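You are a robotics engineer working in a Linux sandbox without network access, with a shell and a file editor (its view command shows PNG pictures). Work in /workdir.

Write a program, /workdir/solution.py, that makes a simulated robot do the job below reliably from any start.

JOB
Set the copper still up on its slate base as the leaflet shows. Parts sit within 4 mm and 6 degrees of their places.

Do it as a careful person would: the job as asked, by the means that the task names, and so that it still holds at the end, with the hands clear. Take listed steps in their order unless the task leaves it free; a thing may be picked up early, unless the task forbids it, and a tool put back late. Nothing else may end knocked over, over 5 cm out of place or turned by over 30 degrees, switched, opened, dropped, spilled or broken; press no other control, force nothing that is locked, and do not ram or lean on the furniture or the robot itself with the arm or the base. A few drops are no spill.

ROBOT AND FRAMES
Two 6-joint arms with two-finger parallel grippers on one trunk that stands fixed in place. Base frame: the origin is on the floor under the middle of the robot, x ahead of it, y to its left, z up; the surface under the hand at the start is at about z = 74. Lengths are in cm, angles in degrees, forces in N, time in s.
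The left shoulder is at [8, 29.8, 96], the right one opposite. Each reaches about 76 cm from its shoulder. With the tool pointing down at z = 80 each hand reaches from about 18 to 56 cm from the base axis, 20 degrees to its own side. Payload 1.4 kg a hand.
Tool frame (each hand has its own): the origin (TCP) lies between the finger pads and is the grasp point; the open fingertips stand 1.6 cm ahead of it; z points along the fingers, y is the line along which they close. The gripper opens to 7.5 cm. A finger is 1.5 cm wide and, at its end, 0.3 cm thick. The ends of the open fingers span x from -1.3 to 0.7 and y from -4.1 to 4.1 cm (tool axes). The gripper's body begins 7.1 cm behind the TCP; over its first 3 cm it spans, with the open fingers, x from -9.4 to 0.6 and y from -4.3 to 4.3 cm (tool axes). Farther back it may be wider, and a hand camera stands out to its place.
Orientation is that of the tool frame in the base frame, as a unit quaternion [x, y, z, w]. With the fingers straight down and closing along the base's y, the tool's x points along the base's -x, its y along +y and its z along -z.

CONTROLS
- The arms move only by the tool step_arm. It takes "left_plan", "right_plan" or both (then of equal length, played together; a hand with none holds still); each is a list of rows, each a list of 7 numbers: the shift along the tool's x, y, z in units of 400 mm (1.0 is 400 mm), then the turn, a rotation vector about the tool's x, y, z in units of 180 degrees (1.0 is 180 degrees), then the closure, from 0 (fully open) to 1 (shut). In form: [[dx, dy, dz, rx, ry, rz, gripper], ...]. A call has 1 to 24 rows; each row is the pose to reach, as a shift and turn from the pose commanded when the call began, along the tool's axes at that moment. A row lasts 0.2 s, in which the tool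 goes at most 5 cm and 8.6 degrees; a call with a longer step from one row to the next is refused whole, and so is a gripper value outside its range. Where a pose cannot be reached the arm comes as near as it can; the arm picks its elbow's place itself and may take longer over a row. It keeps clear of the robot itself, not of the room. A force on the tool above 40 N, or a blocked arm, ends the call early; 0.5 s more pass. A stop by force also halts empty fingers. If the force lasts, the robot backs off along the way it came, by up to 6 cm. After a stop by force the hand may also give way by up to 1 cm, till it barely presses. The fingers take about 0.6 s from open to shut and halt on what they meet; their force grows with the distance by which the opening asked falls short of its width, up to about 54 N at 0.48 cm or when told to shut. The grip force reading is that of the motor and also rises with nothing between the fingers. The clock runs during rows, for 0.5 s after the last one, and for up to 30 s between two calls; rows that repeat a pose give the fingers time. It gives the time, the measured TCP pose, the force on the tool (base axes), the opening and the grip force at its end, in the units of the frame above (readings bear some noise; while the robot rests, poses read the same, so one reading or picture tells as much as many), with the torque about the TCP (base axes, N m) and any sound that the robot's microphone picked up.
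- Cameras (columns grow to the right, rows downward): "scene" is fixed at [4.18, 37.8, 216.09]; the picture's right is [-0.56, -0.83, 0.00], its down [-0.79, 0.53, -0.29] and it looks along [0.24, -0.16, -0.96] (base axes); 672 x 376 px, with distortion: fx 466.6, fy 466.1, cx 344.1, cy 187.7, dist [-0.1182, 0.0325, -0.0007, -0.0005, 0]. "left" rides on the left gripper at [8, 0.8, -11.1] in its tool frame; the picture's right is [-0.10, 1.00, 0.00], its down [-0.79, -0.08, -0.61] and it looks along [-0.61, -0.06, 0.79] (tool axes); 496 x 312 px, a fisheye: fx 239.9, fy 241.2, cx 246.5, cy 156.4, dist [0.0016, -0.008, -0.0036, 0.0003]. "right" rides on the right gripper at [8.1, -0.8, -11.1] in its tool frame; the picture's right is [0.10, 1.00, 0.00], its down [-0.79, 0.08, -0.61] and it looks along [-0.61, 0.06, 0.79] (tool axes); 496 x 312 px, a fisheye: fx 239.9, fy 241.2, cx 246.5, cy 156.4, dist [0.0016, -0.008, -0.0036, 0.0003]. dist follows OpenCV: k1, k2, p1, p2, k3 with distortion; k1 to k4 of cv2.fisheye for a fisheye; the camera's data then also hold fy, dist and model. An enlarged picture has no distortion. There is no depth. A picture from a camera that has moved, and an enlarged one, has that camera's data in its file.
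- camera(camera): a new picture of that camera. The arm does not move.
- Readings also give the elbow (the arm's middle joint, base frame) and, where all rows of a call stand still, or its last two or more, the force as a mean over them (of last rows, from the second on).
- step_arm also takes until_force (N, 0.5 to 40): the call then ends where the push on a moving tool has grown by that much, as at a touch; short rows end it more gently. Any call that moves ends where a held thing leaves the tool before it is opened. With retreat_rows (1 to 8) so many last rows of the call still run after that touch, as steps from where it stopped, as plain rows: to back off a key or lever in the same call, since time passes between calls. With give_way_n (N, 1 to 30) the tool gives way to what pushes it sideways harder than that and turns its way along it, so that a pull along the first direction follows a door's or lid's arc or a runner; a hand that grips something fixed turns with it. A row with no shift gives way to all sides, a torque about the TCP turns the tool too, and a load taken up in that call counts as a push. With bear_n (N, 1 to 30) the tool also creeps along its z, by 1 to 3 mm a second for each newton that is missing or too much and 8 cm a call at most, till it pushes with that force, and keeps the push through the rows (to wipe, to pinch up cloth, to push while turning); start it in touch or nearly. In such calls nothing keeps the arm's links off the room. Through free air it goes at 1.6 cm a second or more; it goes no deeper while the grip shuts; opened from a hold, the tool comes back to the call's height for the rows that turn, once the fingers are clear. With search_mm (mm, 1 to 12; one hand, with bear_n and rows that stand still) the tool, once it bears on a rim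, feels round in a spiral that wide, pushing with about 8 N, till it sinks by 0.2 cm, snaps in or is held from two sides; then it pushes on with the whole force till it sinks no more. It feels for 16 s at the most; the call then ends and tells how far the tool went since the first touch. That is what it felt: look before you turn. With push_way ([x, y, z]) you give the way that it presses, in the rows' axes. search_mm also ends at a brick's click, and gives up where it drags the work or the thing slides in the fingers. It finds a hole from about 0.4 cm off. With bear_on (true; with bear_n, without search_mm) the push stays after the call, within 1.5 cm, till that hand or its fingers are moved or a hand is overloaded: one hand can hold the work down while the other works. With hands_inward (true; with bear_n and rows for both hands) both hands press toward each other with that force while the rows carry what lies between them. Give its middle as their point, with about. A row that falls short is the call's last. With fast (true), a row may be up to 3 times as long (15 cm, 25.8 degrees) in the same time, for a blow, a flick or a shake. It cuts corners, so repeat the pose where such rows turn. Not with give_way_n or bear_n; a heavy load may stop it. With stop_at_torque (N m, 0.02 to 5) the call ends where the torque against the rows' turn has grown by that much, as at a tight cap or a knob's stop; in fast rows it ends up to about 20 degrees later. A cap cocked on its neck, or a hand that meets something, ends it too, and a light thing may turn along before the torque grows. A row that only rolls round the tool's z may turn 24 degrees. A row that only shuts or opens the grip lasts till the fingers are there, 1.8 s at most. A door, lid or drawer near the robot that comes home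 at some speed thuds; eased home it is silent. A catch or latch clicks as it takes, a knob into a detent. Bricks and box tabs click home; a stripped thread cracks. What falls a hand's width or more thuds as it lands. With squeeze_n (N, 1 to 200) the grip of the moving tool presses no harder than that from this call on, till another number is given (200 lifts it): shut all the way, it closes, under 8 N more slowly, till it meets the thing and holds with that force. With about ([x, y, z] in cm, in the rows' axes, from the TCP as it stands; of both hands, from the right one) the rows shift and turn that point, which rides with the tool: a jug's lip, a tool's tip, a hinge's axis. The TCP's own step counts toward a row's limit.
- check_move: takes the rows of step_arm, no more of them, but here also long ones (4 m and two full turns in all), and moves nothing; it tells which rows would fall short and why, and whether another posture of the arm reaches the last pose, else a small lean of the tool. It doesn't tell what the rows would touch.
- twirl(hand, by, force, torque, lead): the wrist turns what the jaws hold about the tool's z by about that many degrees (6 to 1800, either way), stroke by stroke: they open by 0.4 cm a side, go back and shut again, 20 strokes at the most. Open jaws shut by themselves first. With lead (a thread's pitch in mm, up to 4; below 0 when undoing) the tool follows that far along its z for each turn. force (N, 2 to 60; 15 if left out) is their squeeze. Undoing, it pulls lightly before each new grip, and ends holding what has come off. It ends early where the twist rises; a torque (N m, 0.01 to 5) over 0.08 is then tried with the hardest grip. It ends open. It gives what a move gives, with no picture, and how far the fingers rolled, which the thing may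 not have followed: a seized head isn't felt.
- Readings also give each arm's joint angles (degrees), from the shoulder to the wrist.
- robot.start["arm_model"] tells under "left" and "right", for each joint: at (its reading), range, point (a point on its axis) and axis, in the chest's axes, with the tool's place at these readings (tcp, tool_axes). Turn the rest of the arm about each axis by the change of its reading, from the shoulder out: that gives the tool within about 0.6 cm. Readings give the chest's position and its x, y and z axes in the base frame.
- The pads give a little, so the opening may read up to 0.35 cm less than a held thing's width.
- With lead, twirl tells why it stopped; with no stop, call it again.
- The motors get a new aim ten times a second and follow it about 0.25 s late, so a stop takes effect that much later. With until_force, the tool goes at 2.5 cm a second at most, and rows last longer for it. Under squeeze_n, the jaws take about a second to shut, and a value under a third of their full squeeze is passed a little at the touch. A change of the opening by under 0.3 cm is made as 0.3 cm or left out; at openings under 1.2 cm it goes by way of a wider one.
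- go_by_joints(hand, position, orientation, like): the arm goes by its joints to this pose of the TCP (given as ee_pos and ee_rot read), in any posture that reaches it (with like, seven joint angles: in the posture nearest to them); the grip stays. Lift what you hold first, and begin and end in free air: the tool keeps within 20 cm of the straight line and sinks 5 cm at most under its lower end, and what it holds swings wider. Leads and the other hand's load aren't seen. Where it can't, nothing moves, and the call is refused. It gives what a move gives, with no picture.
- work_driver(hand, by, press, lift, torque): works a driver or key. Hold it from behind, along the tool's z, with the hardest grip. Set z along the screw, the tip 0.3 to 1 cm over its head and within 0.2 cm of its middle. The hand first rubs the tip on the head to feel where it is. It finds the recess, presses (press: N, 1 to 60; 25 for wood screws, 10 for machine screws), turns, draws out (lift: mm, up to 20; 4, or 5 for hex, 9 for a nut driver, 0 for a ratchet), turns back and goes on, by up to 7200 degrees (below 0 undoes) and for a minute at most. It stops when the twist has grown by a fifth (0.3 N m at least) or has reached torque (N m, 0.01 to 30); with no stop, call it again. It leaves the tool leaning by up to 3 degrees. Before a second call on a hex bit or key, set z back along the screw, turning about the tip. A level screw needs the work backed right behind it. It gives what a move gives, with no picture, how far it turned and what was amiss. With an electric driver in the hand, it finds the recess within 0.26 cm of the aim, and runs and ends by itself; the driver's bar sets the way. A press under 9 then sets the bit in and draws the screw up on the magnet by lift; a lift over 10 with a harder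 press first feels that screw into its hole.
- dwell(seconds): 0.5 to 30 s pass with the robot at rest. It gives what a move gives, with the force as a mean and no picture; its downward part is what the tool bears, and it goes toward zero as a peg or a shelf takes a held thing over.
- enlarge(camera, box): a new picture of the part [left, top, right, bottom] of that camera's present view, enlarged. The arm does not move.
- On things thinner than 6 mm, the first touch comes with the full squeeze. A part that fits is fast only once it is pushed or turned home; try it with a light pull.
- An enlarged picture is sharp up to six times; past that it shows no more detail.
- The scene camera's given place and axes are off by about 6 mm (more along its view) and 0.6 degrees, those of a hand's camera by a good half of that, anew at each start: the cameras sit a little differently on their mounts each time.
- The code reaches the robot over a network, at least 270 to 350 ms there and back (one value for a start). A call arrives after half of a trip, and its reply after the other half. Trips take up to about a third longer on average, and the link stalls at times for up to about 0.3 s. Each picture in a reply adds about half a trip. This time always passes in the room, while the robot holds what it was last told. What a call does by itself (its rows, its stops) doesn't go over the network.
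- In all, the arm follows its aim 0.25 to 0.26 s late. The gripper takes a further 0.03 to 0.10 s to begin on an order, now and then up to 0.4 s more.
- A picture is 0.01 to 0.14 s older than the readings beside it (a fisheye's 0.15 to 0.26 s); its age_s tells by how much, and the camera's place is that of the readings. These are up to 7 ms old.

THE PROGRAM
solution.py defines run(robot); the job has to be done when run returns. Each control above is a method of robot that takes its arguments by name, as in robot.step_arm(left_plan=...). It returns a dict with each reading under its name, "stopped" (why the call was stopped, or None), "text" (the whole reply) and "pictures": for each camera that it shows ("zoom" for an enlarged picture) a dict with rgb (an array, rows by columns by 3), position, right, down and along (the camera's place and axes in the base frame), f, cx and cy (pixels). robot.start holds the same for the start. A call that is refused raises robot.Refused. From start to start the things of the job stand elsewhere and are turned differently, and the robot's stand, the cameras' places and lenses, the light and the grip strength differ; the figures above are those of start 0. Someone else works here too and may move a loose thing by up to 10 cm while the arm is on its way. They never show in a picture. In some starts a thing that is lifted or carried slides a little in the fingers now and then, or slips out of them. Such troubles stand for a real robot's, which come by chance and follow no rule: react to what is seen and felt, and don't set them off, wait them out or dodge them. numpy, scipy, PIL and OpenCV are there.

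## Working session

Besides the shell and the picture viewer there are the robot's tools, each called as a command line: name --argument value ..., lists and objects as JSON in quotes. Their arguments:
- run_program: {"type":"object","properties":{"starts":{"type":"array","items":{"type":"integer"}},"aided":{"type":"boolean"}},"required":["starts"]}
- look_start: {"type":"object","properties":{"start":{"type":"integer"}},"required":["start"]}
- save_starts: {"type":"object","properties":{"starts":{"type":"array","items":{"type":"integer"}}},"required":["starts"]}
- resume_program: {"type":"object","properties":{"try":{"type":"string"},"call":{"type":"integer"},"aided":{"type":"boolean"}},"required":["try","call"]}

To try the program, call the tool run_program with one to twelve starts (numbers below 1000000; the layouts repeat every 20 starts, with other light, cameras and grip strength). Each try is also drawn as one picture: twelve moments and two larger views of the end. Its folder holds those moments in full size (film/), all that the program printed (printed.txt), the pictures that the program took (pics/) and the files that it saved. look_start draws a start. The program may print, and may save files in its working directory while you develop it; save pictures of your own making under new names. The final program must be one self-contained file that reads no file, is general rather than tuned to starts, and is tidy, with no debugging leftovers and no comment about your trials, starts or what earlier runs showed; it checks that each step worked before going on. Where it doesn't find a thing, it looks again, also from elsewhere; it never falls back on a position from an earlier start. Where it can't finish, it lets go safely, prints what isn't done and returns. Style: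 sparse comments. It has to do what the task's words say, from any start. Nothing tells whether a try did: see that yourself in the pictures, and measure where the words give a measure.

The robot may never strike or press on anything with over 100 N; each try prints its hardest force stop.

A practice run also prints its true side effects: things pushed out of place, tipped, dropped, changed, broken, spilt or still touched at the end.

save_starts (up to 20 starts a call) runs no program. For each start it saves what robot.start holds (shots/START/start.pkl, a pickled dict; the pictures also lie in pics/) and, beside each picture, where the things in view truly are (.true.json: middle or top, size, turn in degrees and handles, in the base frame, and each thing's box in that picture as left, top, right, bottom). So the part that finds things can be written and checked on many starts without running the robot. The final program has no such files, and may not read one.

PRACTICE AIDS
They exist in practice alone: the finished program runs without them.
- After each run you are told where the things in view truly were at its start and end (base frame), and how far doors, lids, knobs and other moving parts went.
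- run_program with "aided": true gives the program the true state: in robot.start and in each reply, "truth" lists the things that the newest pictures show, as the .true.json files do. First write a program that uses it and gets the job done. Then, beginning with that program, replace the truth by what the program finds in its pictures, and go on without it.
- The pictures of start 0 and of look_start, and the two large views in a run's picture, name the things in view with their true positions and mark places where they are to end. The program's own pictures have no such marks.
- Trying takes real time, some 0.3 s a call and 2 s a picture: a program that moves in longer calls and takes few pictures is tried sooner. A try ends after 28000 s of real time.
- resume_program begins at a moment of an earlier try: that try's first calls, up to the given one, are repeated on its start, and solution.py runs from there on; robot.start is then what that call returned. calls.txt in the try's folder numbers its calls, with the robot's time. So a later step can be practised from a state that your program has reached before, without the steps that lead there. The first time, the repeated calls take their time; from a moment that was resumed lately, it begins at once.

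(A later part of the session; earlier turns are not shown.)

```bash
cd /workdir/src; cat h_find.py i_plan.py
```

```text
from g_see import *  # dev


# ---------------------------------------------------------------- finding things
# Colour proposes poses on the table; the outline decides among them.

UNSEEN = 0.25
ADRIFT = doubt(10, 10, 0.7, 1.5)
AREA = np.array([[x, y, TABLE + 2] for x in range(24, 80, 4) for y in range(-56, 64, 4)], float)


@lru_cache(maxsize=None)
def stances(name):
    """The tilts (degrees) at which a part lies still on a level top, each with the greatest from which it surely falls back."""
    if name == "pipe":
        return {90: 90, 270: 270}
    shape = SHAPES[name]
    height = -apply(turn(0, rad(np.arange(0, 200, 2))), shape.corners - shape.skin.mean(0))[..., 2].min(1)
    return {2 * k: 2 * k + max(2 * np.argmin(np.diff(height[k:]) > 0) - 14, 0) for k in range(91 if name in STEPS else 0)
            if height[k] == height[max(k - 7, 0):k + 8].min() and (k or name not in STEMS)}


def laid(name, turns):
    """Poses with these turns that touch a level top, the middle over the origin."""
    shape, poses = SHAPES[name], turns.reshape(-1, 4, 4).copy()
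    poses[:, :3, 3] = -apply(poses, shape.middle[None])[:, 0]
    poses[:, 2, 3] -= apply(poses, shape.corners)[..., 2].min(1)
    return poses


@lru_cache(maxsize=None)
def resting(name, tilt):
    """The poses to try for a thing at this tilt."""
    yaws = turn(2, rad(YAWS.get(name, [0])))
    if tilt % 180:
        return laid(name, turn(2, rad(np.arange(0, 360, 15)))[:, None] @ turn(0, rad(tilt)) @ (yaws[:1] if name == "pipe" else yaws[::2]))
    return shift(0.4 * (name == "pipe") * UP) @ laid(name, yaws @ turn(0, rad(tilt)))


@lru_cache(maxsize=None)
def probes(name):
    """Some points on a thing, followed by as many around it."""
    shape, rng = SHAPES[name], np.random.default_rng(0)
    points = rng.choice(shape.skin, 70, replace=False) - shape.middle
    inward = 1 if name in STEPS else rng.uniform(0.6, 0.97, (70, 1))
    return shape.middle + np.vstack([points * inward, points * (1 + min(0.6, 5 / shape.radius))])


class Colours:
    """How likely each pixel is of each material that no known thing accounts for."""

    def __init__(self, picture, camera, known):
        self.picture, self.camera = picture, camera
        tone = np.log(cv2.pyrDown(picture.rgb) + 6) @ np.float32([[1, 0, 0], [-1, -1, 1], [0, 1, 0]])
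        x, y, _ = self.on_level(2 * np.argwhere(tone[..., 0] < np.inf)[::7, ::-1], TABLE).T
        near = tone.reshape(-1, 3)[::7][np.argsort(np.maximum(np.abs(x - 45) / 21, np.abs(y) / 55).clip(1), kind="stable")
                                        [:max(800, ((np.abs(x - 45) < 21) & (np.abs(y) < 55)).sum())]]
        tone -= np.median(near[near[:, 2] > np.percentile(near[:, 2], 80) - 0.6], 0)
        table = np.float32(list(MATERIALS.values()))[:, None, None]
        odds = (1 + (((tone - table[..., :3]) / table[..., 3:]) ** 2).sum(-1) / 6) ** -4.5 / table[..., 3:].prod(-1)
        odds[0] *= 4
        self.maps = dict(zip(MATERIALS, odds / odds.sum(0)))
        for materials, shape, T in known:
            covered = self.silhouette(shape, T, 0.25)
            for m in materials:
                self.maps[m][covered] = np.nan

    def on_level(self, pixels, height):
        rays = np.column_stack([(pixels - self.picture.centre) / self.picture.f, np.ones(len(pixels))]) @ self.camera[:3, :3].T
        return self.camera[:3, 3] + rays * ((height - self.camera[2, 3]) / np.minimum(rays[:, 2], -0.01))[..., None]

    def silhouette(self, shape, T, grow):
        mask = np.zeros(self.maps["table"].shape, np.uint8)
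        for solid in shape.solids:
            X = apply(T, solid.corners)
            if X[:, 2].max() > 1:
                cv2.fillConvexPoly(mask, cv2.convexHull((self.picture.project(X[X[:, 2] > 1]) / 2 + 0.5).astype(np.int32)), 1)
        return cv2.distanceTransform(1 - mask, cv2.DIST_L2, 3) <= grow * self.picture.scale(shape, T) / 2

    def of(self, name):
        return np.nan_to_num(sum(self.maps[m] for m in MADE_OF[name].split()), nan=UNSEEN)

    def agreement(self, name, poses, share):
        """How much of a thing's colour lies on it and how much around it, at each of these poses."""
        u = self.picture.project(apply(inv(self.camera) @ poses, probes(name))) / 2
        return (sample(share - UNSEEN, u) + UNSEEN).reshape(len(poses), 2, -1).mean(2).T

    def spill(self, shape, T, share):
        """How much of a thing's colour lies just outside its outline."""
        rim = self.silhouette(shape, T, 0.7) & ~self.silhouette(shape, T, 0.2)
        return share[rim].sum() / max(rim.sum(), 1)

    def proposals(self, name, tilt, level, count):
        shape, share = SHAPES[name], cv2.GaussianBlur(self.of(name), (0, 0), 1.0)
        size = self.picture.f / 80 * shape.radius
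        step = int(np.clip(size / 10, 2, 8))
        density = cv2.GaussianBlur((share - UNSEEN).clip(0), (0, 0), min(size / 3, 15))
        density = (density - (name in STEPS) * cv2.blur(density, (int(3 * size) | 1,) * 2))[::step, ::step]
        order = np.argsort(-density.ravel())[:min((density > 0.06).sum(), 900)]
        if not len(order):
            return []
        pixels = 2 * step * np.column_stack(np.unravel_index(order, density.shape))[:, ::-1]
        rests = resting(name, tilt)
        heights = apply(rests, shape.middle[None])[:, 0, 2]
        found = []
        for rest, height in zip(rests, heights):
            floor = level(self.on_level(pixels, TABLE + height))
            poses = shift(self.on_level(pixels, floor + height) - height * UP) @ rest
            on, around = self.agreement(name, poses, share)
            merit = np.where((np.abs(poses[:, 0, 3] - 55) < 40) & (np.abs(poses[:, 1, 3]) < 70), on - 0.7 * around, -1)
            for _ in range(3):
                k = merit.argmax()
                found.append((merit[k], poses[k]))
                merit[norm(poses[:, :3, 3] - poses[k, :3, 3], axis=1) < 0.6 * shape.radius] = -1
        found.sort(key=lambda f: -f[0])
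        return [T for merit, T in found[:count] if merit > max(0.14, 0.5 * found[0][0])]


class Sighting:
    def __init__(self, thing, guess, play, match, merit, shown, world):
        self.thing, self.guess, self.play, self.match = thing, guess, play, match
        self.merit, self.shown, self.world, self.middle = merit, shown, world, apply(world, thing.shape.middle)

    def overlaps(self, other):
        apart = norm((self.middle - other.middle)[:2])
        sizes = self.thing.shape.radius, other.thing.shape.radius
        return apart < 1.2 * min(sizes) and max(sizes) < 1.6 * min(sizes) + 2 and {self.thing.name, other.thing.name} != {"pipe", "rest"}


def upright(thing):
    return angle(thing.world[:3, 2], UP) < 15


def freedom(thing, tilt):
    return doubt(8, 10, 0.7, 0.3) if tilt % 180 else doubt(0.3, 12 if thing.name in YAWS else 0.1, 0.5 + 0.06 * thing.shape.radius, 0.05)


class Finder(Bench):
    def __init__(self, robot):
        super().__init__(robot)
        self.fallen = []

    def tilts(self, thing):
        if thing in self.fallen:
            return {0, *stances(thing.name)}
        return {0, min(stances(thing.name))} if thing.name in STEMS and not thing.known else {0}

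    def level(self, points):
        """The height of what lies under some points: the table or the base."""
        base = self.things["base"]
        return TABLE + 1.8 * base.known * (np.abs(apply(inv(base.world), points)[:, :2]) < [13, 6]).all(1)

    def colours(self, arm, picture):
        back = inv(arm.camera())
        known = [(MADE_OF[t.name].split(), t.shape, back @ t.world) for t in self.things.values() if t.known]
        hands = [(MATERIALS, hand(round(a.width, 1), 0.1), back @ a.tool()) for a in self.arms]
        return Colours(picture, arm.camera(), known + hands)

    def shown(self, arm, picture, thing, T):
        return picture.shows(apply(T, probes(thing.name)[:70]), self.blockers(arm, thing)).mean()

    def rated(self, arm, picture, colours, thing, guess, play, match):
        T, share = arm.camera() @ match.T, colours.of(thing.name)
        merit = match.score + 0.4 * colours.agreement(thing.name, T[None], share)[0, 0] - colours.spill(thing.shape, match.T, share)
        return Sighting(thing, guess, play, match, merit, self.shown(arm, picture, thing, match.T), T)

    def sightings(self, arm, picture, colours, thing, tilt):
        name, blockers, play = thing.name, self.blockers(arm, thing), freedom(thing, tilt)
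        camera = arm.frame(arm.camera)
        R = both(inv(camera[0]))
        for guess in colours.proposals(name, tilt, self.level, 12 if tilt % 180 else 7 if name in YAWS else 3):
            T, J = relative(camera, (guess, 0 * camera[1]))
            if self.shown(arm, picture, thing, T) < (0.4 if name == "leaflet" else 0.65):
                continue
            cov = J @ self.belief.P @ J.T + R @ np.diag(play ** 2) @ R.T
            match = picture.fit(thing.shape, T, cov, blockers, 1)
            if match.score < (0.15 if thing in self.fallen else 0.3):
                continue
            if name in MARKS:
                spots = [apply(match.T @ turn(2, a), MARKS[name]) for a in (0, np.pi)]
                clear = picture.shows(spots[0], blockers) & picture.shows(spots[1], blockers)
                if clear.mean() < 0.45:
                    continue
                half = turn(2, np.pi * np.argmax([sample(picture.rgb, picture.project(X[clear])).mean() for X in spots]))
                guess, match = guess @ half, Match(match.T @ half)
            match = max(match, picture.fit(thing.shape, match.T, 0.2 * cov, blockers, 1), key=lambda m: m.score)
            yield self.rated(arm, picture, colours, thing, guess, play, match)

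    def wander(self, arm, picture, colours, best):
        """Lets a sighting drift to any pose that fits better: a fallen part may lie on or against something."""
        thing, blockers, centre = best.thing, self.blockers(arm, best.thing), shift(best.thing.shape.middle)
        for size in np.geomspace(1, 0.3, 30):
            T = best.match.T @ centre
            twist = self.rng.normal(0, doubt(20, 20, 0.5, 0.5)) + np.r_[0, 0, 0, self.rng.normal(0, 2) * unit(T[:3, 3])]
            match = picture.fit(thing.shape, nudge(T, size * twist) @ inv(centre), np.diag(doubt(8, 8, 0.7, 0.7) ** 2), blockers, 1)
            guess = arm.camera() @ match.T
            if match.score > best.match.score and apply(guess, thing.shape.corners)[:, 2].min() > TABLE - 0.6:
                new = self.rated(arm, picture, colours, thing, guess, ADRIFT, match)
                best = new if new.shown > 0.85 and new.merit > best.merit else best
        return Sighting(thing, best.guess, best.play, best.match, best.merit - 0.14, best.shown, best.world)

    def identify(self, arm, picture, things, close):
        """Takes note of those things that the picture clearly shows at a new place, and of spots that need a closer look."""
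        colours = self.colours(arm, picture)
        found = [s for thing in things for tilt in self.tilts(thing) for s in self.sightings(arm, picture, colours, thing, tilt)]
        found.sort(key=lambda s: -s.merit)
        found += [self.wander(arm, picture, colours, s) for thing in self.fallen for s in [s for s in found if s.thing is thing][:3]]
        found = sorted([s for s in found if s.match.score > 0.4 and s.merit > 0.45], key=lambda s: -s.merit)
        while found:
            best, thing = found[0], found[0].thing
            rival = max([s.merit for s in found if s.thing is not thing and s.overlaps(best)], default=0)
            found = [s for s in found if s.thing is not thing and not s.overlaps(best)]
            note("sighted", thing.name, str(round(angle(best.world[:3, 2], UP))) + "~" * (best.play is ADRIFT), best.merit, rival, best.shown, close, best.middle)  # dev
            if thing.name in STEPS:
                clear = best.merit > 0.74 and best.merit > rival + 0.12 and best.shown > 0.9 and not thing.known
                clear &= upright(best) and thing not in self.fallen
                sure = clear or (close and best.merit > (0.7 if thing.known else 0.56) and best.shown > 0.8)
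            else:
                sure = best.merit > (0.7 - 0.25 * best.shown if thing.name == "leaflet" else 0.7)
            if sure:
                if thing.known:
                    self.hints.append(thing.middle)
                thing.put(best.guess, best.play * [1, 1, 5, 8, 8, 1] * (1 + 9 * (thing.name == "leaflet")))
                self.accept(arm, thing, best.match)
                self.fallen = [t for t in self.fallen if t is not thing]
            elif not close and best.merit > 0.55 and not thing.known:
                self.hints.append(best.middle)

    def loose(self, thing):
        return thing.name in STEPS and thing.name not in self.seated and not thing.holder

    def scan(self, arm, target, distance, elevation, radius):
        """Looks at a spot and takes note of what is there. Tells which points of the table it has seen."""
        self.make_room(arm)
        self.travel(arm, self.vantage(arm, target, distance, elevation))
        picture, base = arm.enlarge(ball(target, radius)), self.things["base"]
        if not base.known:
            self.identify(arm, picture, [base], False)
            arm.aligned = base.known
        elif not arm.aligned:
            arm.aligned = self.see(arm, picture, base)
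        if not arm.aligned:
            return 0
        for thing, seen in self.regard(arm, picture, [], target, radius + 5).items():
            if seen is False and self.loose(thing) and self.shown(arm, picture, thing, inv(arm.camera()) @ thing.world) > 0.9:
                thing.known = False
                self.hints.append(thing.middle)
        self.identify(arm, picture, [t for t in self.things.values() if self.loose(t) or not t.known], distance < 30)
        note("looked", self, arm)  # dev
        around = apply(inv(arm.camera()), (AREA[:, None] + [[3, 3, 0], [3, -3, 0], [-3, 3, 0], [-3, -3, 0], [0, 0, 5]]).reshape(-1, 3))
        return picture.shows(around, self.blockers(arm)[-2:]).reshape(len(AREA), -1).all(1)

    def missing(self):
        return [t for t in self.things.values() if not t.known and (t.name in STEPS or t.name == "base")]

    def explore(self, near=None):
        """Looks over the table, first near a given point, till everything is found."""
        base, leaflet = self.things["base"], self.things["leaflet"]
        interest = np.ones(len(AREA)) if near is None else 0.01 + np.exp(-(norm(AREA - near, axis=1) / 11) ** 2)
        covers = norm(AREA[:, None] - AREA, axis=2) < 14
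        arm, looks, patience = self.arms[0], 0, 25 if near is None else 8
        while (looks < 60 and self.missing()) or (looks < patience and not all(t.known for t in self.things.values())):
            looks += 1
            self.fallen = [t for t in self.missing() if t is not base and (near is not None or looks > 15)]
            self.hints = [p for p in self.hints if not any(
                t.known and norm((t.middle - p)[:2]) < 3 for t in self.things.values() if t.name in STEPS)]
            worth = (covers @ interest) * np.where(AREA[:, 1] * arm.side > -12, 1, 0.3)
            view = AREA[worth.argmax()], 44, 55, 20
            mine = [k for k, p in enumerate(self.hints) if p[1] * arm.side > -12]
            if self.hints and leaflet.known | (looks > 8) and (mine or near is not None or looks > 10):
                view = self.hints.pop((mine + [0])[0]), 24, 38, 10
            if view[0][1] * arm.side < -12 or (arm.load and not self.other(arm).load):
                arm = self.other(arm)
            if not base.known or not arm.aligned:
                view = base.middle if base.known else np.array([56, 3, TABLE]) + (looks > 1) * self.rng.normal(0, [8, 14, 0]), 50, 55, 25
            elif not leaflet.known and looks % 6 == 2:
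                view = np.array([78, 26 * arm.side, TABLE + 10]) + self.rng.normal(0, [0, 5, 0]), 55, 28, 34
            try:
                interest *= 1 - 0.9 * self.scan(arm, *view)
            except Stopped:
                self.withdraw(arm)
            interest[norm(AREA - view[0], axis=1) < 6] *= 0.5
        self.hints = []
        self.footing = self.footing or [apply(t.world, t.shape.corners) for t in self.things.values() if t.known]
        self.orient_rest()

    def orient_rest(self):
        """The pipe hides the rest's post, and tells at which end it is."""
        rest, pipe = self.things["rest"], self.things["pipe"]
        twist = gap(rest.T @ turn(2, np.pi), pipe.world)
        if rest.known and pipe.known and norm(twist[:3]) < 0.3 and norm(twist[3:]) < 2:
            note("flipped")  # dev
            rest.T = rest.T @ turn(2, np.pi)
            rest.loosen(doubt(0.1, 1, 0.2, 0.02))
from h_find import *  # dev


# ---------------------------------------------------------------- choosing grasps

TURNS = turn(2, rad(np.arange(0, 360, 10)))
ASKEW = 14


def opening(width):
    return min(round(2 * width) / 2 + 2, OPEN)


def clearance(tools, side, width, cloud):
    """The least distance between the hand, at each of its poses, and some points."""
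    least = [np.zeros(0)]
    for k in range(0, len(tools), 100):
        P = apply(inv(tools[k:k + 100]), cloud).reshape(-1, 3).astype(np.float32)
        least.append(np.min([h.distance(P) for h in hand_hulls(side, width)], 0).reshape(-1, len(cloud)).min(1))
    return np.concatenate(least)


def spigots(name):
    return np.array([[-6.5, 0, 3.3], [6.5, 0, 0]] if name == "pipe" else [[0.0, 0, 0]])


def pinches(name, spare):
    """Tool poses with their origins at the pinch, with widths and costs."""
    if name == "pipe":
        roll, heading, tilt = rad(np.mgrid[-100:101:10, 0:181:180, -45:66:10]).reshape(3, -1)
        for k, cost in enumerate((4, 0, 2, 7)):
            x, _, z = NECK[k + 1] - NECK[k]
            G = shift((NECK[k] + NECK[k + 1]) / 2) @ turn(1, np.arctan2(-z, x)) @ turn(0, roll) @ aim(heading, tilt)
            yield G, 1.2, cost + np.abs(roll)
            flat = np.abs(roll) > rad(75)
            for back in (0.25, 0.5):
                yield G[flat] @ shift(-back * UP), 1.2, cost + np.abs(roll[flat]) + 8 * back
    if spare:
        headings = rad([-20, 0, 20, 160, 180, 200] if name == "pipe" else [0])
        G = aim(headings[:, None], rad(np.arange(-180, 180, 10))).reshape(-1, 4, 4)
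        for spigot, (height, width), back in product(spigots(name), HOLDS[name], (0, 0.45)):
            yield shift(spigot + height * UP) @ G @ shift(-back * UP), width, np.full(len(G), 5 * back + 4 * (width < 1))
        return
    tilts = np.arange(-50, 81 if name == "pipe" else 131, 5)
    for height, width, cost in GRIPS[name]:
        G, cost = shift(height * UP) @ aim(0, rad(tilts)), cost + np.abs(tilts - 35) / 25
        if name == "pipe":
            G, cost = (shift([-6.5, 0, 0]) @ TURNS[:, None] @ G).reshape(-1, 4, 4), np.tile(cost, len(TURNS))
        yield G, width, cost


@lru_cache(maxsize=None)
def grasps(name, spare):
    """Tool poses in the part's axes, by kind and by turn about the part, with each kind's width and cost.
    The spare ones serve only to move it about the table."""
    if name == "base":
        tilts = rad(np.arange(20, 51, 5))
        G = shift([[-6.5, 0, 1.85], [6.5, 0, 1.85]])[:, None, None] @ TURNS @ (aim(0, tilts) @ shift([-.55, 0, -1.58]))[:, None]
        return G.reshape(-1, len(TURNS), 4, 4), np.full(2 * len(tilts), 4.95), np.tile(4 * tilts, 2)
    rows = []
    for G, width, cost in pinches(name, spare):
        G = G @ shift(-PAD)
        view, skin = turn(1, rad(37.6)) @ shift([-8, 0, 11.1]) @ inv(G), SHAPES[name].skin
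        x, y, z = np.moveaxis(apply(view, spigots(name)), -1, 0)
        unseen = np.maximum(np.abs(np.arctan2(x, z)) - rad(28), np.abs(np.arctan2(y, z)) - rad(48)).clip(0).sum(1)
        ok = (norm(apply(view, skin), axis=2).min(1) > 6.5) & (clearance(G, 1, width, skin) > -0.15)
        if name == "pipe" and width > 1.3:
            ok &= clearance(G, 1, width, skin[skin[:, 0] > -5.6]) > 0.3
        ways = -G[:, :3, 2] if spare else way_out(G)
        for back in (0, 2, 4.5):
            ok[ok] = clearance(shift(back * ways[ok]) @ G[ok], 1, opening(width), skin) > 0.25
        rows.append((G[ok], np.full(ok.sum(), width), (cost + 6 * unseen * (not spare))[ok]))
    G, width, cost = map(np.concatenate, zip(*rows))
    return (G[:, None] if name == "pipe" else TURNS @ G[:, None]), width, cost


def rise(name, T, tool):
    """How far the hand must draw back to be well clear of a part at T."""
    return np.maximum(apply(T, SHAPES[name].corners)[:, 2].max() - tool[..., 2, 3], 0) + 4.0


class Site:
    """A pose at which a part is taken up or put down, with what it rests on there."""

    def __init__(self, support, T, sink=0.0, free=0.0):
        self.support, self.T, self.sink, self.free, self.beside = support, T, sink, free, None

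    @property
    def world(self):
        return self.support.world @ self.T if self.support else self.T


class Span(Site):
    """The pipe's seat, from the dome's neck to the coil's cup."""

    def __init__(self, dome, coil):
        super().__init__(dome, None, *STEPS["pipe"][2:])
        self.beside = coil

    @property
    def world(self):
        ends = np.array([apply(self.support.world, STEPS["pipe"][1]), apply(self.beside.world, [0, 0, 8.8])])
        x, y, z = ends[1] - ends[0]
        dip = np.arctan2(-z, np.hypot(x, y)) - np.arctan2(3.3, 13)
        return shift(ends.mean(0)) @ turn(2, np.arctan2(y, x)) @ turn(1, dip) @ shift(-spigots("pipe").mean(0))


def fold(name, cost):
    """The cost of each grasp if the part may be turned about its axis; tripods are best set as the leaflet has them."""
    least = cost.min(-1, keepdims=True) + np.zeros(cost.shape)
    if "tripod" in name:
        return np.minimum(least + ASKEW, np.min([np.roll(cost, k, -1) for k in (0, 12, 24)], 0))
    return least


class Planner(Finder):
    def seat(self, part):
        if part.name == "pipe":
            return Span(self.things["dome"], self.things["coil"])
        support, at, sink, free = STEPS[part.name]
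        return Site(self.things[support], shift(at), sink, free)

    def effort(self, arm, part, site, G, width, held=False):
        """What it costs the arm to have the part at the site with each of the grasps G."""
        T, least = shift(0.35 * held * UP) @ site.world, 0 if held else 3
        tools, width = (T @ G).reshape(-1, 4, 4), np.broadcast_to(width, G.shape[:-2]).ravel()
        near = site.support if site.support and site.support.name in STEPS else None
        around, cost = self.room(None, (part, near)), np.full(len(tools), np.inf)
        for w in np.unique(width):
            points, k = hand_points(arm.side, opening(w)), np.flatnonzero(width == w)
            k = k[(tools[k, 2, :3] @ points[::4].T).min(1) + tools[k, 2, 3] > TABLE]
            k = k[arm.solve(tools[k])[1] > least] if len(k) else k
            if not len(k):
                continue
            q, room = arm.solve(tools[k])
            out, left = arm.solve(shift(rise(part.name, T, tools[k])[:, None] * way_out(tools[k])) @ tools[k])
            room = np.min([room, left + 2, arm.solve(shift((site.free + 3) * UP) @ tools[k])[1] + 2], 0)
            tips = (points[:, 2] > -1.2) & (not upright(site))
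            crowding = around.arm_crowding(arm, q, points[~tips])
            if tips.any():
                crowding += around.grazing(apply(tools[k], points[tips]))
            cost[k] = 6 * np.exp(-room.clip(0) / 7) + np.maximum(crowding, around.arm_crowding(arm, out, points)) + HIT * (room <= least)
            k = k[cost[k] < HIT]
            if near and len(k):
                cloud = near.shape.skin[near.shape.skin[:, 2] > near.shape.high[2] - (9 if near.name == "pipe" else 1)]
                clear = clearance(tools[k], arm.side, opening(w), apply(near.world, cloud))
                cost[k] += HIT * (clear < 0.15) + 3 * (0.6 - clear).clip(0)
        return np.where(cost < HIT, cost, np.inf).reshape(G.shape[:-2])

    def efforts(self, part, site, spare=False):
        G, width, _ = grasps(part.name, spare)
        return np.array([self.effort(arm, part, site, G, width[:, None]) for arm in self.arms])

    def spots(self, part, count, shun=None):
        """Free places for a part, within the stretch of table on which things have been seen to stand."""
        table = cover(np.zeros(CELLS, np.uint8), np.vstack(self.footing), 1)
        bare = np.uint8(self.room(None, (part,)).tops < TABLE + 0.1)
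        inside, free = (cv2.distanceTransform(mask, cv2.DIST_L2, 5) * CELL for mask in (table, bare))
        points = self.rng.uniform([28, -45, TABLE], [60, 45, TABLE], (800, 3))
        size = part.shape.high[0] if upright(part) else part.shape.radius
        merit = np.minimum(free[cell(points)] - size - 2.5, 3 * (inside[cell(points)] - size)).clip(None, 5)
        merit[merit < 0] = -np.inf
        for point in shun or []:
            merit[norm((points - point)[:, :2], axis=1) < 22] = -np.inf
        found = []
        while len(found) < count and np.isfinite(merit.max()):
            found.append(points[np.argmax(merit - 0.1 * np.abs(points[:, 1]))])
            merit[norm(points - found[-1], axis=1) < 10] = -np.inf
        return [Site(None, shift(p)) for p in found]

    def vacant(self, part, site):
        cloud = apply(site.world, part.shape.skin)
        return self.room(None, (part, site.support)).crowding(cloud + 0.5 * UP) < HIT

    def slack(self, T):
        """The least room that the arms would have at any seat, were the base at T."""
        at, rooms = {"base": T}, []
        for name, (support, seat, _, _) in STEPS.items():
            at[name], G = at[support] @ shift(seat - spigots(name)[0]), grasps(name, False)[0]
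            G = G[apply(G[:, 0], hand_points(1, OPEN))[..., 2].min(1) > 0.4 - 3.3 * (name == "thermometer")]
            if name != "pipe":
                rooms.append(max(arm.solve(at[name] @ G[angle(G[:, 0, :3, 2], -UP) > 30].reshape(-1, 4, 4))[1].max() for arm in self.arms))
        return min(rooms)

    def stations(self, part, shun=None):
        """Where a part can wait for another grasp: stems go into a hole, the pipe swings round on its post."""
        rest, block = self.things["rest"], self.things["block"]
        if part.name == "pipe":
            sites = [Site(rest, shift([-6.5, 0, 0.4]) @ T @ shift([6.5, 0, 0]), 1, 1) for T in TURNS[::3]]
        elif part.name in STEMS:
            stem = STEMS[part.name]
            sites = [Site(block, shift([-7, 0, 2 - stem]), stem, stem), Site(rest, shift([-6.5, 0, 4.7 - stem]), stem, stem)]
        else:
            return self.spots(part, 6, shun)
        return [s for s in sites if s.support.known and self.vacant(part, s) and apply(s.world, spigots(part.name))[:, 0].min() > 24]

    def plan(self, part, goals):
        """The cost of getting the part to one of the goals with each grasp, and from each site on the way."""
        own = grasps(part.name, False)[2][:, None]
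        value = np.min([fold(part.name, self.efforts(part, goal)) for goal in goals], 0) + own
        stations = self.stations(part)
        tables = [self.efforts(part, site) for site in stations]
        onward = []
        for _ in range(2):
            onward = [(table + value).min() + 10 for table in tables]
            value = np.min([value, *[fold(part.name, table) + own + cost for table, cost in zip(tables, onward)]], 0)
        return value, [(goal, 0) for goal in goals] + list(zip(stations, onward))

    def detour(self, part, value):
        """The same for the spare grasps, by way of poses on the table. A part may be let go to topple into one."""
        name, own = part.name, grasps(part.name, True)[2][:, None]
        pairs = [[Site(None, spot.world @ laid(name, yaw @ turn(0, rad(tilt)))[0]) for tilt in tilts]
                 for spot, yaw, tilts in product(self.spots(part, 5), TURNS[::3], stances(name).items())]
        if not pairs:
            return np.inf, []
        onward = np.array([(self.efforts(part, still) + value).min() for still, _ in pairs])
        tables = np.array([[self.efforts(part, site, True).min(-1, keepdims=True) for site in pair] for pair in pairs])
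        for _ in range(3):
            costs = onward[:, None] + [0, 3 * part.shape.radius]
            value = (tables + costs[..., None, None, None]).min((0, 1)) + own + 10
            onward = np.minimum(onward, (tables[:, 0] + value).min((1, 2, 3)))
        return value, list(zip(sum(pairs, []), costs.ravel()))
```

```bash
cd /workdir/src; cat j_move.py k_job.py
```

```text
from i_plan import *  # dev


# ---------------------------------------------------------------- taking up and putting down

class Lost(Stopped):
    """A thing isn't where it was."""

    def __init__(self, thing):
        super().__init__(f"the {thing.name} is not where it was")
        self.thing = thing


class Blocked(Stopped):
    """A part can't be got at as things stand."""


def offset(part, frame, spin=np.eye(4)):
    """How far a part is off a pose in a frame: sideways and upward at its spigots, and its lean in degrees."""
    d = apply(inv(frame) @ part.world, spigots(part.name)) - apply(spin, spigots(part.name))
    return norm(d[:, :2], axis=1).max(), d[:, 2].max(), angle(part.world[:3, 2], (frame @ spin)[:3, 2])


def likeness(tools, turns):
    """How many of some turns each tool pose is close to."""
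    return sum(np.exp(-((tools[..., :3, :3] - R) ** 2).sum((-1, -2)) / 0.25) for R in turns)


class Worker(Planner):
    def below(self, site):
        """What a site rests on, from the table up."""
        things = [site.beside, site.support]
        for thing in things:
            if thing and thing.name in self.seated and self.seat(thing).support not in things:
                things.append(self.seat(thing).support)
        return [thing for thing in self.things.values() if thing in things]

    def watch(self, arm, part, site=None, margin=1.0):
        """Looks at a part together with the place where it is to be."""
        support = site and site.support
        middles = [part.middle, *(apply(site.world, spigots(part.name)) if site else [])]
        points = np.vstack([apply(part.world, part.shape.corners), *[ball(p, 3.5) for p in middles]])
        points = np.vstack([ball(p, margin) for p in points[::5]])
        for _ in range(2):
            seen = [self.regard(eye, eye.enlarge(points), [part, support, site and site.beside], middles[-1])
                    for eye in (arm, self.other(arm)) if eye is arm or eye.onlooking]
            found = any(s[part] for s in seen) or (part.holder and seen[0][part] is None)
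            if found and (seen[0].get(support) is not False or seen[-1][support]):
                return
        raise Lost(support if found else part)

    def look_on(self, arm, site):
        """Brings the other hand to where its camera sees the site from the side."""
        other, target = self.other(arm), apply(site.world, spigots(arm.load.name)).mean(0) + 2 * UP
        if not (other.load or other.onlooking):
            with suppress(Stopped):
                other.grip(OPEN)
                self.travel(other, self.vantage(other, target, 31, 22, unit(target - arm.camera()[:3, 3])))
                other.onlooking = True

    def retreat(self, arm, part, tool, width):
        """The way out for the open hand: as nearly upward as the part allows."""
        ways, cloud = unit(way_out(tool) - np.outer([0, 0.5, 1.5, 9], tool[:3, 2])), apply(part.world, part.shape.skin)
        clear = [clearance(shift(np.outer([1, 2, 3, 4.5], way)) @ tool, arm.side, opening(width), cloud).min() for way in ways]
        return ways[np.argmax(np.minimum(clear, 0.15))]

    def take(self, arm, part, site, G, width):
        """Steers the open fingers round a thing and shuts them on it."""
        note("pick", part.name, arm.name, G)  # dev
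        self.make_room(arm)
        arm.grip(opening(width))
        self.tried.append((part, (part.world @ G)[:3, :3]))
        lengths = rise(part.name, part.world, part.world @ G) + np.arange(0, 9, 1.5)
        outs = shift(np.outer(lengths, self.retreat(arm, part, part.world @ G, width)))
        out = outs[np.argmax(self.room(arm).arm_crowding(arm, arm.solve(outs @ part.world @ G)[0], self.body(arm)) < HIT)]
        self.travel(arm, arm.solve(out @ part.world @ G)[0], settle=True)
        part.loosen(doubt(0.2, 0.5, 0.1, 0.02))
        self.watch(arm, part, site, 3.0)
        arm.learn()
        if norm(gap(arm.tool(), out @ part.world @ G)[3:]) > 0.7:
            arm.glide(out @ part.world @ G)
            self.watch(arm, part, site)
            arm.learn()
        for _ in range(4):
            arm.glide(part.world @ G)
            self.watch(arm, part, site)
            arm.learn()
            note("approach", gap(arm.tool(), part.world @ G))  # dev
            if norm(gap(arm.tool(), part.world @ G)[3:]) < 0.2:
                break
        arm.grip(min(width + 0.8, OPEN))
        arm.grip(0)
        note("closed", arm.width, width)  # dev
        if abs(arm.width + 0.1 - width) > 0.5:
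            arm.grip(opening(width))
            arm.glide(out @ arm.tool())
            raise Lost(part)
        part.pass_to(arm)
        part.loosen(np.r_[rad([2, 2, 2]), 0.1, 0.15, 0.1])
        self.seated.discard(part.name)
        self.sites.pop(part.name, None)
        arm.span, arm.failures = width, []

    def lift(self, arm, part, G, width):
        here = self.origin(part)
        self.take(arm, part, here, G, width)
        arm.glide(shift((here.free + 3) * UP) @ arm.tool())

    def release(self, arm):
        part = arm.load
        part.pass_to(None)
        part.loosen(doubt(0.05, 3, 0.3, 0.01) if part.name == "base" else doubt(1.5, 1.5, 0.08, 0.15))
        arm.grip(min(arm.span + 0.6, OPEN))
        arm.grip(opening(arm.span))
        arm.glide(shift(self.retreat(arm, part, arm.tool(), arm.span) * rise(part.name, part.world, arm.tool())) @ arm.tool())
        self.withdraw(arm)

    def hover(self, arm, site, spin, height, tolerance):
        """Steers the held part to this height over its site."""
        part = arm.load
        for _ in range(5):
            arm.glide(site.world @ shift(height * UP) @ spin @ inv(part.T))
            part.loosen(0.05 * SLIDE)
            self.watch(arm, part, site)
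            arm.learn()
            aside, above, lean = offset(part, site.world, spin)
            note("hover", height, aside, above, lean)  # dev
            if aside < tolerance and lean < 1.5 and abs(above - height) < 0.35:
                return

    def lower(self, arm, site, spin):
        """Lets the held part down into its site, and gives up where it catches or slips off."""
        part, frame = arm.load, site.world
        seated, depth = frame @ spin @ inv(part.T), max(site.sink - 0.55, 0.1)
        while True:
            arm.glide(shift(depth * frame[:3, 2]) @ seated, 0.25)
            part.loosen(0.2 * SLIDE)
            self.watch(arm, part)
            aside, above, lean = offset(part, frame, spin)
            note("lower", depth, aside, above, lean)  # dev
            if site.support and (aside > 0.5 or above > depth + 0.65):
                return False
            if above < 0.25 or depth < -0.6:
                return above < 0.25 or not site.support
            depth = max(depth - 2.5, 0.1) if depth > 0.4 and above < min(depth + 0.3, site.sink - 0.3) else depth - 0.3

    def place(self, arm, site, spin):
        part = arm.load
        note("place", part.name, arm.name, site)  # dev
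        self.make_room(arm)
        self.travel(arm, arm.solve(site.world @ shift((site.free + 2.5) * UP) @ spin @ inv(part.T))[0], settle=True)
        if site.beside:
            self.look_on(arm, site)
        part.loosen(0.5 * SLIDE)
        self.watch(arm, part, site, 2.5)
        arm.learn()
        for height in np.arange(site.free + 1.0, site.sink + 0.9, -2.5):
            self.hover(arm, site, spin, height, 0.25)
        aside = np.eye(4)
        for miss in range(4):
            self.hover(arm, site, aside @ spin, site.sink + 0.55, 0.13 if site.support else 0.5)
            if self.lower(arm, site, aside @ spin):
                break
            aside = shift(-0.1 * unit(apply(inv(site.world), part.world[:3, 3]) * [1, 1, 0]) + self.rng.normal(0, [0.04, 0.04, 0]))
            arm.glide(shift((site.sink + 0.7 - offset(part, site.world, spin)[1]) * UP) @ arm.tool())
            self.jostled(site, afresh=miss == 1)
            self.look_on(arm, site)
        else:
            raise Stopped(f"the {part.name} would not go in")
        self.sites[part.name] = site
        self.release(arm)
        self.jostled(site)
        self.watch(arm, part, site)

    def jostled(self, site, afresh=False):
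        """Allows for a shift of what is under a site; afresh, forgets what was seen of the seated parts there."""
        for thing in self.below(site):
            thing.loosen(doubt(0.1, 0.2, 0.01 if thing.name == "base" else 0.04, 0.005))
            if afresh and thing.name in self.seated:
                thing.loosen(doubt(5, 1, 1, 0.5))
                self.pin(thing)

    def pin(self, part):
        """Takes a part to be right in its seat."""
        seat = self.seat(part)
        if not seat.beside:
            self.belief.tie(part, seat.support, seat.T @ spin_of(inv(seat.world) @ part.world), doubt(0.3, 90, 0.1, 0.03))

    def lay_down(self, arm):
        """Lets a held part go just over a free spot, however it hangs."""
        part, points = arm.load, self.body(arm)
        held = np.array([pose(arm.tool()[:3, :3], np.zeros(3)), aim(0, 0.6)])
        held[:, 2, 3] = 0.5 - apply(held, points)[..., 2].min(1)
        tools = np.array([spot.world @ TURNS[:, None] @ held for spot in self.spots(part, 6)]).reshape(-1, 4, 4)
        if not len(tools):
            raise Stopped("no free spot")
        q, room = arm.solve(tools)
        fall = apply(tools @ part.T, part.shape.corners)[..., 2].min(1) - TABLE
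        cost = self.room(arm).arm_crowding(arm, q, points) + HIT * (room < 5) + 6 * np.exp(-room.clip(0) / 7) + 2 * fall
        goal = tools[(cost + 2 * (np.arange(len(cost)) % 2)).argmin()]
        self.travel(arm, arm.solve(shift(4 * UP) @ goal)[0])
        arm.glide(goal)
        self.release(arm)

    def choose(self, part, onward, options=None):
        """The cheapest way to take up a part, given each grasp's onward cost: cost, arm, grasp and its width."""
        G, width = options or grasps(part.name, False)[:2]
        cost = np.array([self.effort(arm, part, self.origin(part), G, width[:, None]) for arm in self.arms]) + onward
        cost = cost + 4 * likeness(part.world @ G, [R for thing, R in self.tried if thing is part])
        k, kind, around = np.unravel_index(cost.argmin(), cost.shape)
        return cost.min(), self.arms[k], G[kind, around], width[kind]

    def origin(self, part):
        site = self.sites.get(part.name)
        if site and site.support:
            return Site(site.support, inv(site.support.world) @ part.world, site.sink, site.free)
        return Site(None, part.world)

    def transfer(self, part, goals, spare=False):
        """Brings a part to one of the goals, or to a station on the way; with a spare grasp, to another pose on the table."""
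        value, options = self.plan(part, goals)
        if spare:
            value, options = self.detour(part, value)
        if not part.holder:
            cost, arm, G, width = self.choose(part, value, grasps(part.name, spare)[:2])
            note("plan", part.name, cost)  # dev
            if not np.isfinite(cost):
                raise Blocked(f"no grasp will do for the {part.name}")
            self.lift(arm, part, G, width)
            self.watch(arm, part)
        arm = part.holder
        spins = TURNS[:1] if part.name == "pipe" else TURNS
        askew = ASKEW * (np.arange(len(spins)) % 12 > 0) * ("tripod" in part.name)
        G = spins @ inv(part.T)
        cost = np.array([self.effort(arm, part, site, G, arm.span, True) + onward + askew + 6 * likeness(site.world @ G, arm.failures)
                         for site, onward in options])
        if not np.isfinite(cost.min()) or len(arm.failures) > 4:
            self.lay_down(arm)
            raise Lost(part)
        k, spin = np.unravel_index(cost.argmin(), cost.shape)
        site, spin = options[k][0], spins[spin]
        if spare:
            site, spin = Site(None, shift(site.T[:3, 3])), pose(site.T[:3, :3], np.zeros(3)) @ spin
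        self.place(arm, site, spin)
        return site in goals
from j_move import *  # dev


# ---------------------------------------------------------------- the job

class Builder(Worker):
    def inspect(self, thing):
        """Looks at a thing from up to three sides. Tells whether it is where it is believed to be."""
        for elevation in (35, 55, 20):
            arm = min(self.arms, key=lambda a: norm(thing.middle[:2] - [6, 30 * a.side]) + 25 * bool(a.load))
            try:
                self.make_room(arm)
                self.travel(arm, self.vantage(arm, thing.middle, 20 + 1.5 * thing.shape.radius, elevation))
            except Stopped:
                continue
            picture = arm.enlarge(ball(thing.middle, thing.shape.radius + 7))
            if self.regard(arm, picture, [thing], thing.middle)[thing]:
                return True
        return False

    def sits(self, part):
        aside, above, lean = offset(part, self.seat(part).world)
        note("placed", part.name, aside, above, lean)  # dev
        return part.known and not part.holder and aside < 0.4 and abs(above) < 0.32 and lean < 5

    def settled(self, part):
        """Tells whether a part that was put down is in its seat; one that seems a little off gets another look."""
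        seat = self.seat(part)
        if part.name not in self.sites or offset(part, seat.world)[0] > 1.5:
            return False
        if not self.sits(part):
            for thing in filter(None, (part, seat.beside)):
                thing.loosen(doubt(1, 1, 0.15, 0.15))
            self.inspect(part)
        return self.sits(part)

    def refind(self, thing):
        """Finds a thing anew, and with it whatever it carried."""
        gone = [t for t in self.things.values() if t is thing or (t.name in self.seated and thing in self.below(self.seat(t)))]
        for t in gone:
            t.known = False
            self.seated.discard(t.name)
            self.sites.pop(t.name, None)
        for arm in self.arms:
            self.withdraw(arm)
            if not arm.load:
                arm.grip(OPEN)
        for _ in range(3):
            self.explore(thing.middle * [1, 1, 0] + TABLE * UP)
            if not thing.known or self.inspect(thing):
                return
            thing.known = False

    def recover(self, trouble):
        """Gets the hands clear and the belief right after a step has failed."""
        note("trouble", str(trouble))  # dev
        lost = getattr(trouble, "thing", None)
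        for arm in self.arms:
            part = arm.load
            if part:
                arm.grip(0)
            if part and part.name == "base":
                self.release(arm)
            elif part and arm.width < min(0.5, arm.span - 0.6):
                note("dropped", part.name)  # dev
                part.pass_to(None)
                lost, seat = part, self.seat(part)
                if seat.support.name in self.seated | {"base"} and offset(part, seat.world)[0] < 1:
                    part.put(seat.world @ spin_of(inv(seat.world) @ part.world), doubt(3, 3, 0.2, 0.2))
                    self.sites[part.name] = seat
            elif part:
                arm.failures.append(arm.tool()[:3, :3])
            self.withdraw(arm)
        if lost and lost.holder:
            self.relock(lost.holder)
        elif lost and not ((lost.name not in STEPS or self.origin(lost).support) and self.inspect(lost)):
            self.refind(lost)
        elif lost and lost.name in self.seated and not self.sits(lost):
            self.seated.discard(lost.name)

    def bring(self, part, goals):
        for _ in range(3):
            if self.transfer(part, goals):
                return

    def make_way(self, part):
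        """Moves the loose part that is most in the way of taking this one to its seat."""
        seat, G = self.seat(part), grasps(part.name, False)[0]
        others = [t for t in self.things.values() if self.loose(t) and t is not part and t.name != "pipe"]
        near = sorted(others, key=lambda t: min(norm(t.middle - part.middle), norm(t.middle - seat.world[:3, 3])))
        for self.ignored in [[t] for t in near[:5]] + [near[:k] for k in (2, 3, 5)]:
            if np.isfinite(self.choose(part, self.plan(part, [seat])[0])[0]):
                blockers, self.ignored = self.ignored, []
                for blocker in blockers:
                    note("blocker", blocker.name)  # dev
                    self.bring(blocker, self.stations(blocker, [part.middle, seat.world[:3, 3]]))
                return True
        self.ignored = []
        return False

    def shunt(self, part):
        """Lays a part down anew, so that it can be taken in a way that suits its seat."""
        with suppress(Blocked):
            self.transfer(part, [self.seat(part)], spare=True)
            return True

    def fetch(self, dial):
        """Pinches the thermometer by its faces, which reaches farther, and lays it down nearer."""
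        G = TURNS @ (shift([-1, 0, 2.2]) @ aim(0, rad(68)) @ turn(2, rad([90, -90])) @ shift(-UP))[:, None]
        cost, arm, G, _ = self.choose(dial, 0, (G, np.full(2, 0.7)))
        if np.isfinite(cost):
            self.lift(arm, dial, G, 1.2)
            self.lay_down(arm)
            self.refind(dial)
        return np.isfinite(cost)

    def unblock(self, part):
        if not upright(part):
            return self.shunt(part) or self.make_way(part)
        return self.make_way(part) or (part.name == "thermometer" and self.fetch(part)) or self.shunt(part)

    def draw_near(self):
        """Slides the base toward the robot by one of its rings, if a tower would stand at the end of the arms' reach."""
        base = self.things["base"]
        slack = self.slack(base.T)
        note("slack", slack)  # dev
        if slack > 20:
            return
        G, width, own = grasps("base", False)
        here, room, best = self.origin(base), self.room(None, (base,)), (slack + 2, None)
        for heading in rad([180, 160, 200, 140, 220]):
            for length in np.arange(1.5, 10, 1.5):
                T = shift([length * np.cos(heading), length * np.sin(heading), 0]) @ base.T
                if room.crowding(apply(shift(2.4 * UP) @ T, base.shape.skin) * [1, 1, 0] + (TABLE + 2.4) * UP) > 1:
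                    break
                slack = self.slack(T)
                best = max(best, (min(slack, 26) - 0.6 * length, T), key=lambda b: b[0])
                if slack > 26:
                    break
        if best[1] is None:
            return
        cost, arm, G, width = self.choose(base, self.efforts(base, Site(None, best[1])) + own[:, None])
        if not np.isfinite(cost):
            return
        self.take(arm, base, here, G, width)
        way, command = best[1][:3, 3] - here.world[:3, 3], arm.tool(arm.aimed)
        for _ in range(3):
            left = (best[1][:3, 3] - base.world[:3, 3]) @ unit(way)
            note("pull", left)  # dev
            if left < 0.7:
                break
            command = shift(left * unit(way)) @ command
            arm.glide(command)
            base.loosen(np.r_[rad([3, 3, 3]), 0.4, 0.4, 0.4])
            self.watch(arm, base)
        arm.glide(arm.tool())
        self.release(arm)
        base.put(shift(base.T[:3, 3] * [1, 1, 0] + TABLE * UP) @ spin_of(base.T), doubt(0.1, 4, 0.7, 0.03))
        self.watch(arm, base)

    def step(self, part):
        """One go at seating a part."""
        for arm in self.arms:
            if arm.load and arm.load is not part:
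                self.bring(arm.load, self.stations(arm.load))
        if not (part.name in self.sites and self.sits(part)):
            self.transfer(part, [self.seat(part)])
        if self.settled(part):
            self.pin(part)
            self.seated.add(part.name)

    def build(self):
        for arm in self.arms:
            self.park(arm)
            for _ in range(3):
                if self.gauge(arm):
                    break
                self.travel(arm, self.vantage(arm, np.array([45, 35 * arm.side, TABLE]), 35, 60))
        self.explore()
        tries = dict.fromkeys(STEPS, 0)
        while len(self.seated) < len(STEPS):
            part = self.things[next(name for name in STEPS if name not in self.seated)]
            tries[part.name] += 1
            if tries[part.name] > 14:
                raise Stopped(f"the {part.name} would not be seated")
            if self.missing():
                raise Stopped("not found: " + ", ".join(t.name for t in self.missing()))
            try:
                try:
                    if not self.seated and not part.holder:
                        self.draw_near()
                    self.step(part)
                except Blocked:
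                    if not self.unblock(part):
                        tries[part.name] += 3
                        raise Lost(part)
            except Stopped as trouble:
                self.recover(trouble)

    def finish(self):
        """Puts down whatever is held and takes the hands away."""
        for arm in self.arms:
            with suppress(Stopped):
                if arm.load:
                    self.bring(arm.load, self.stations(arm.load) + self.spots(arm.load, 6))
            for _ in range(3):
                with suppress(Stopped):
                    self.withdraw(arm)
                    if arm.load:
                        self.lay_down(arm)
            with suppress(Stopped):
                if arm.load:
                    self.release(arm)
                self.park(arm)


def run(robot):
    builder = Builder(robot)
    try:
        builder.build()
    except Stopped as trouble:
        print(f"Stopped: {trouble}")
    builder.finish()
    left = [name for name in STEPS if name not in builder.seated]
    print("Not in place: " + ", ".join(left) if left else "The still is set up.")
```

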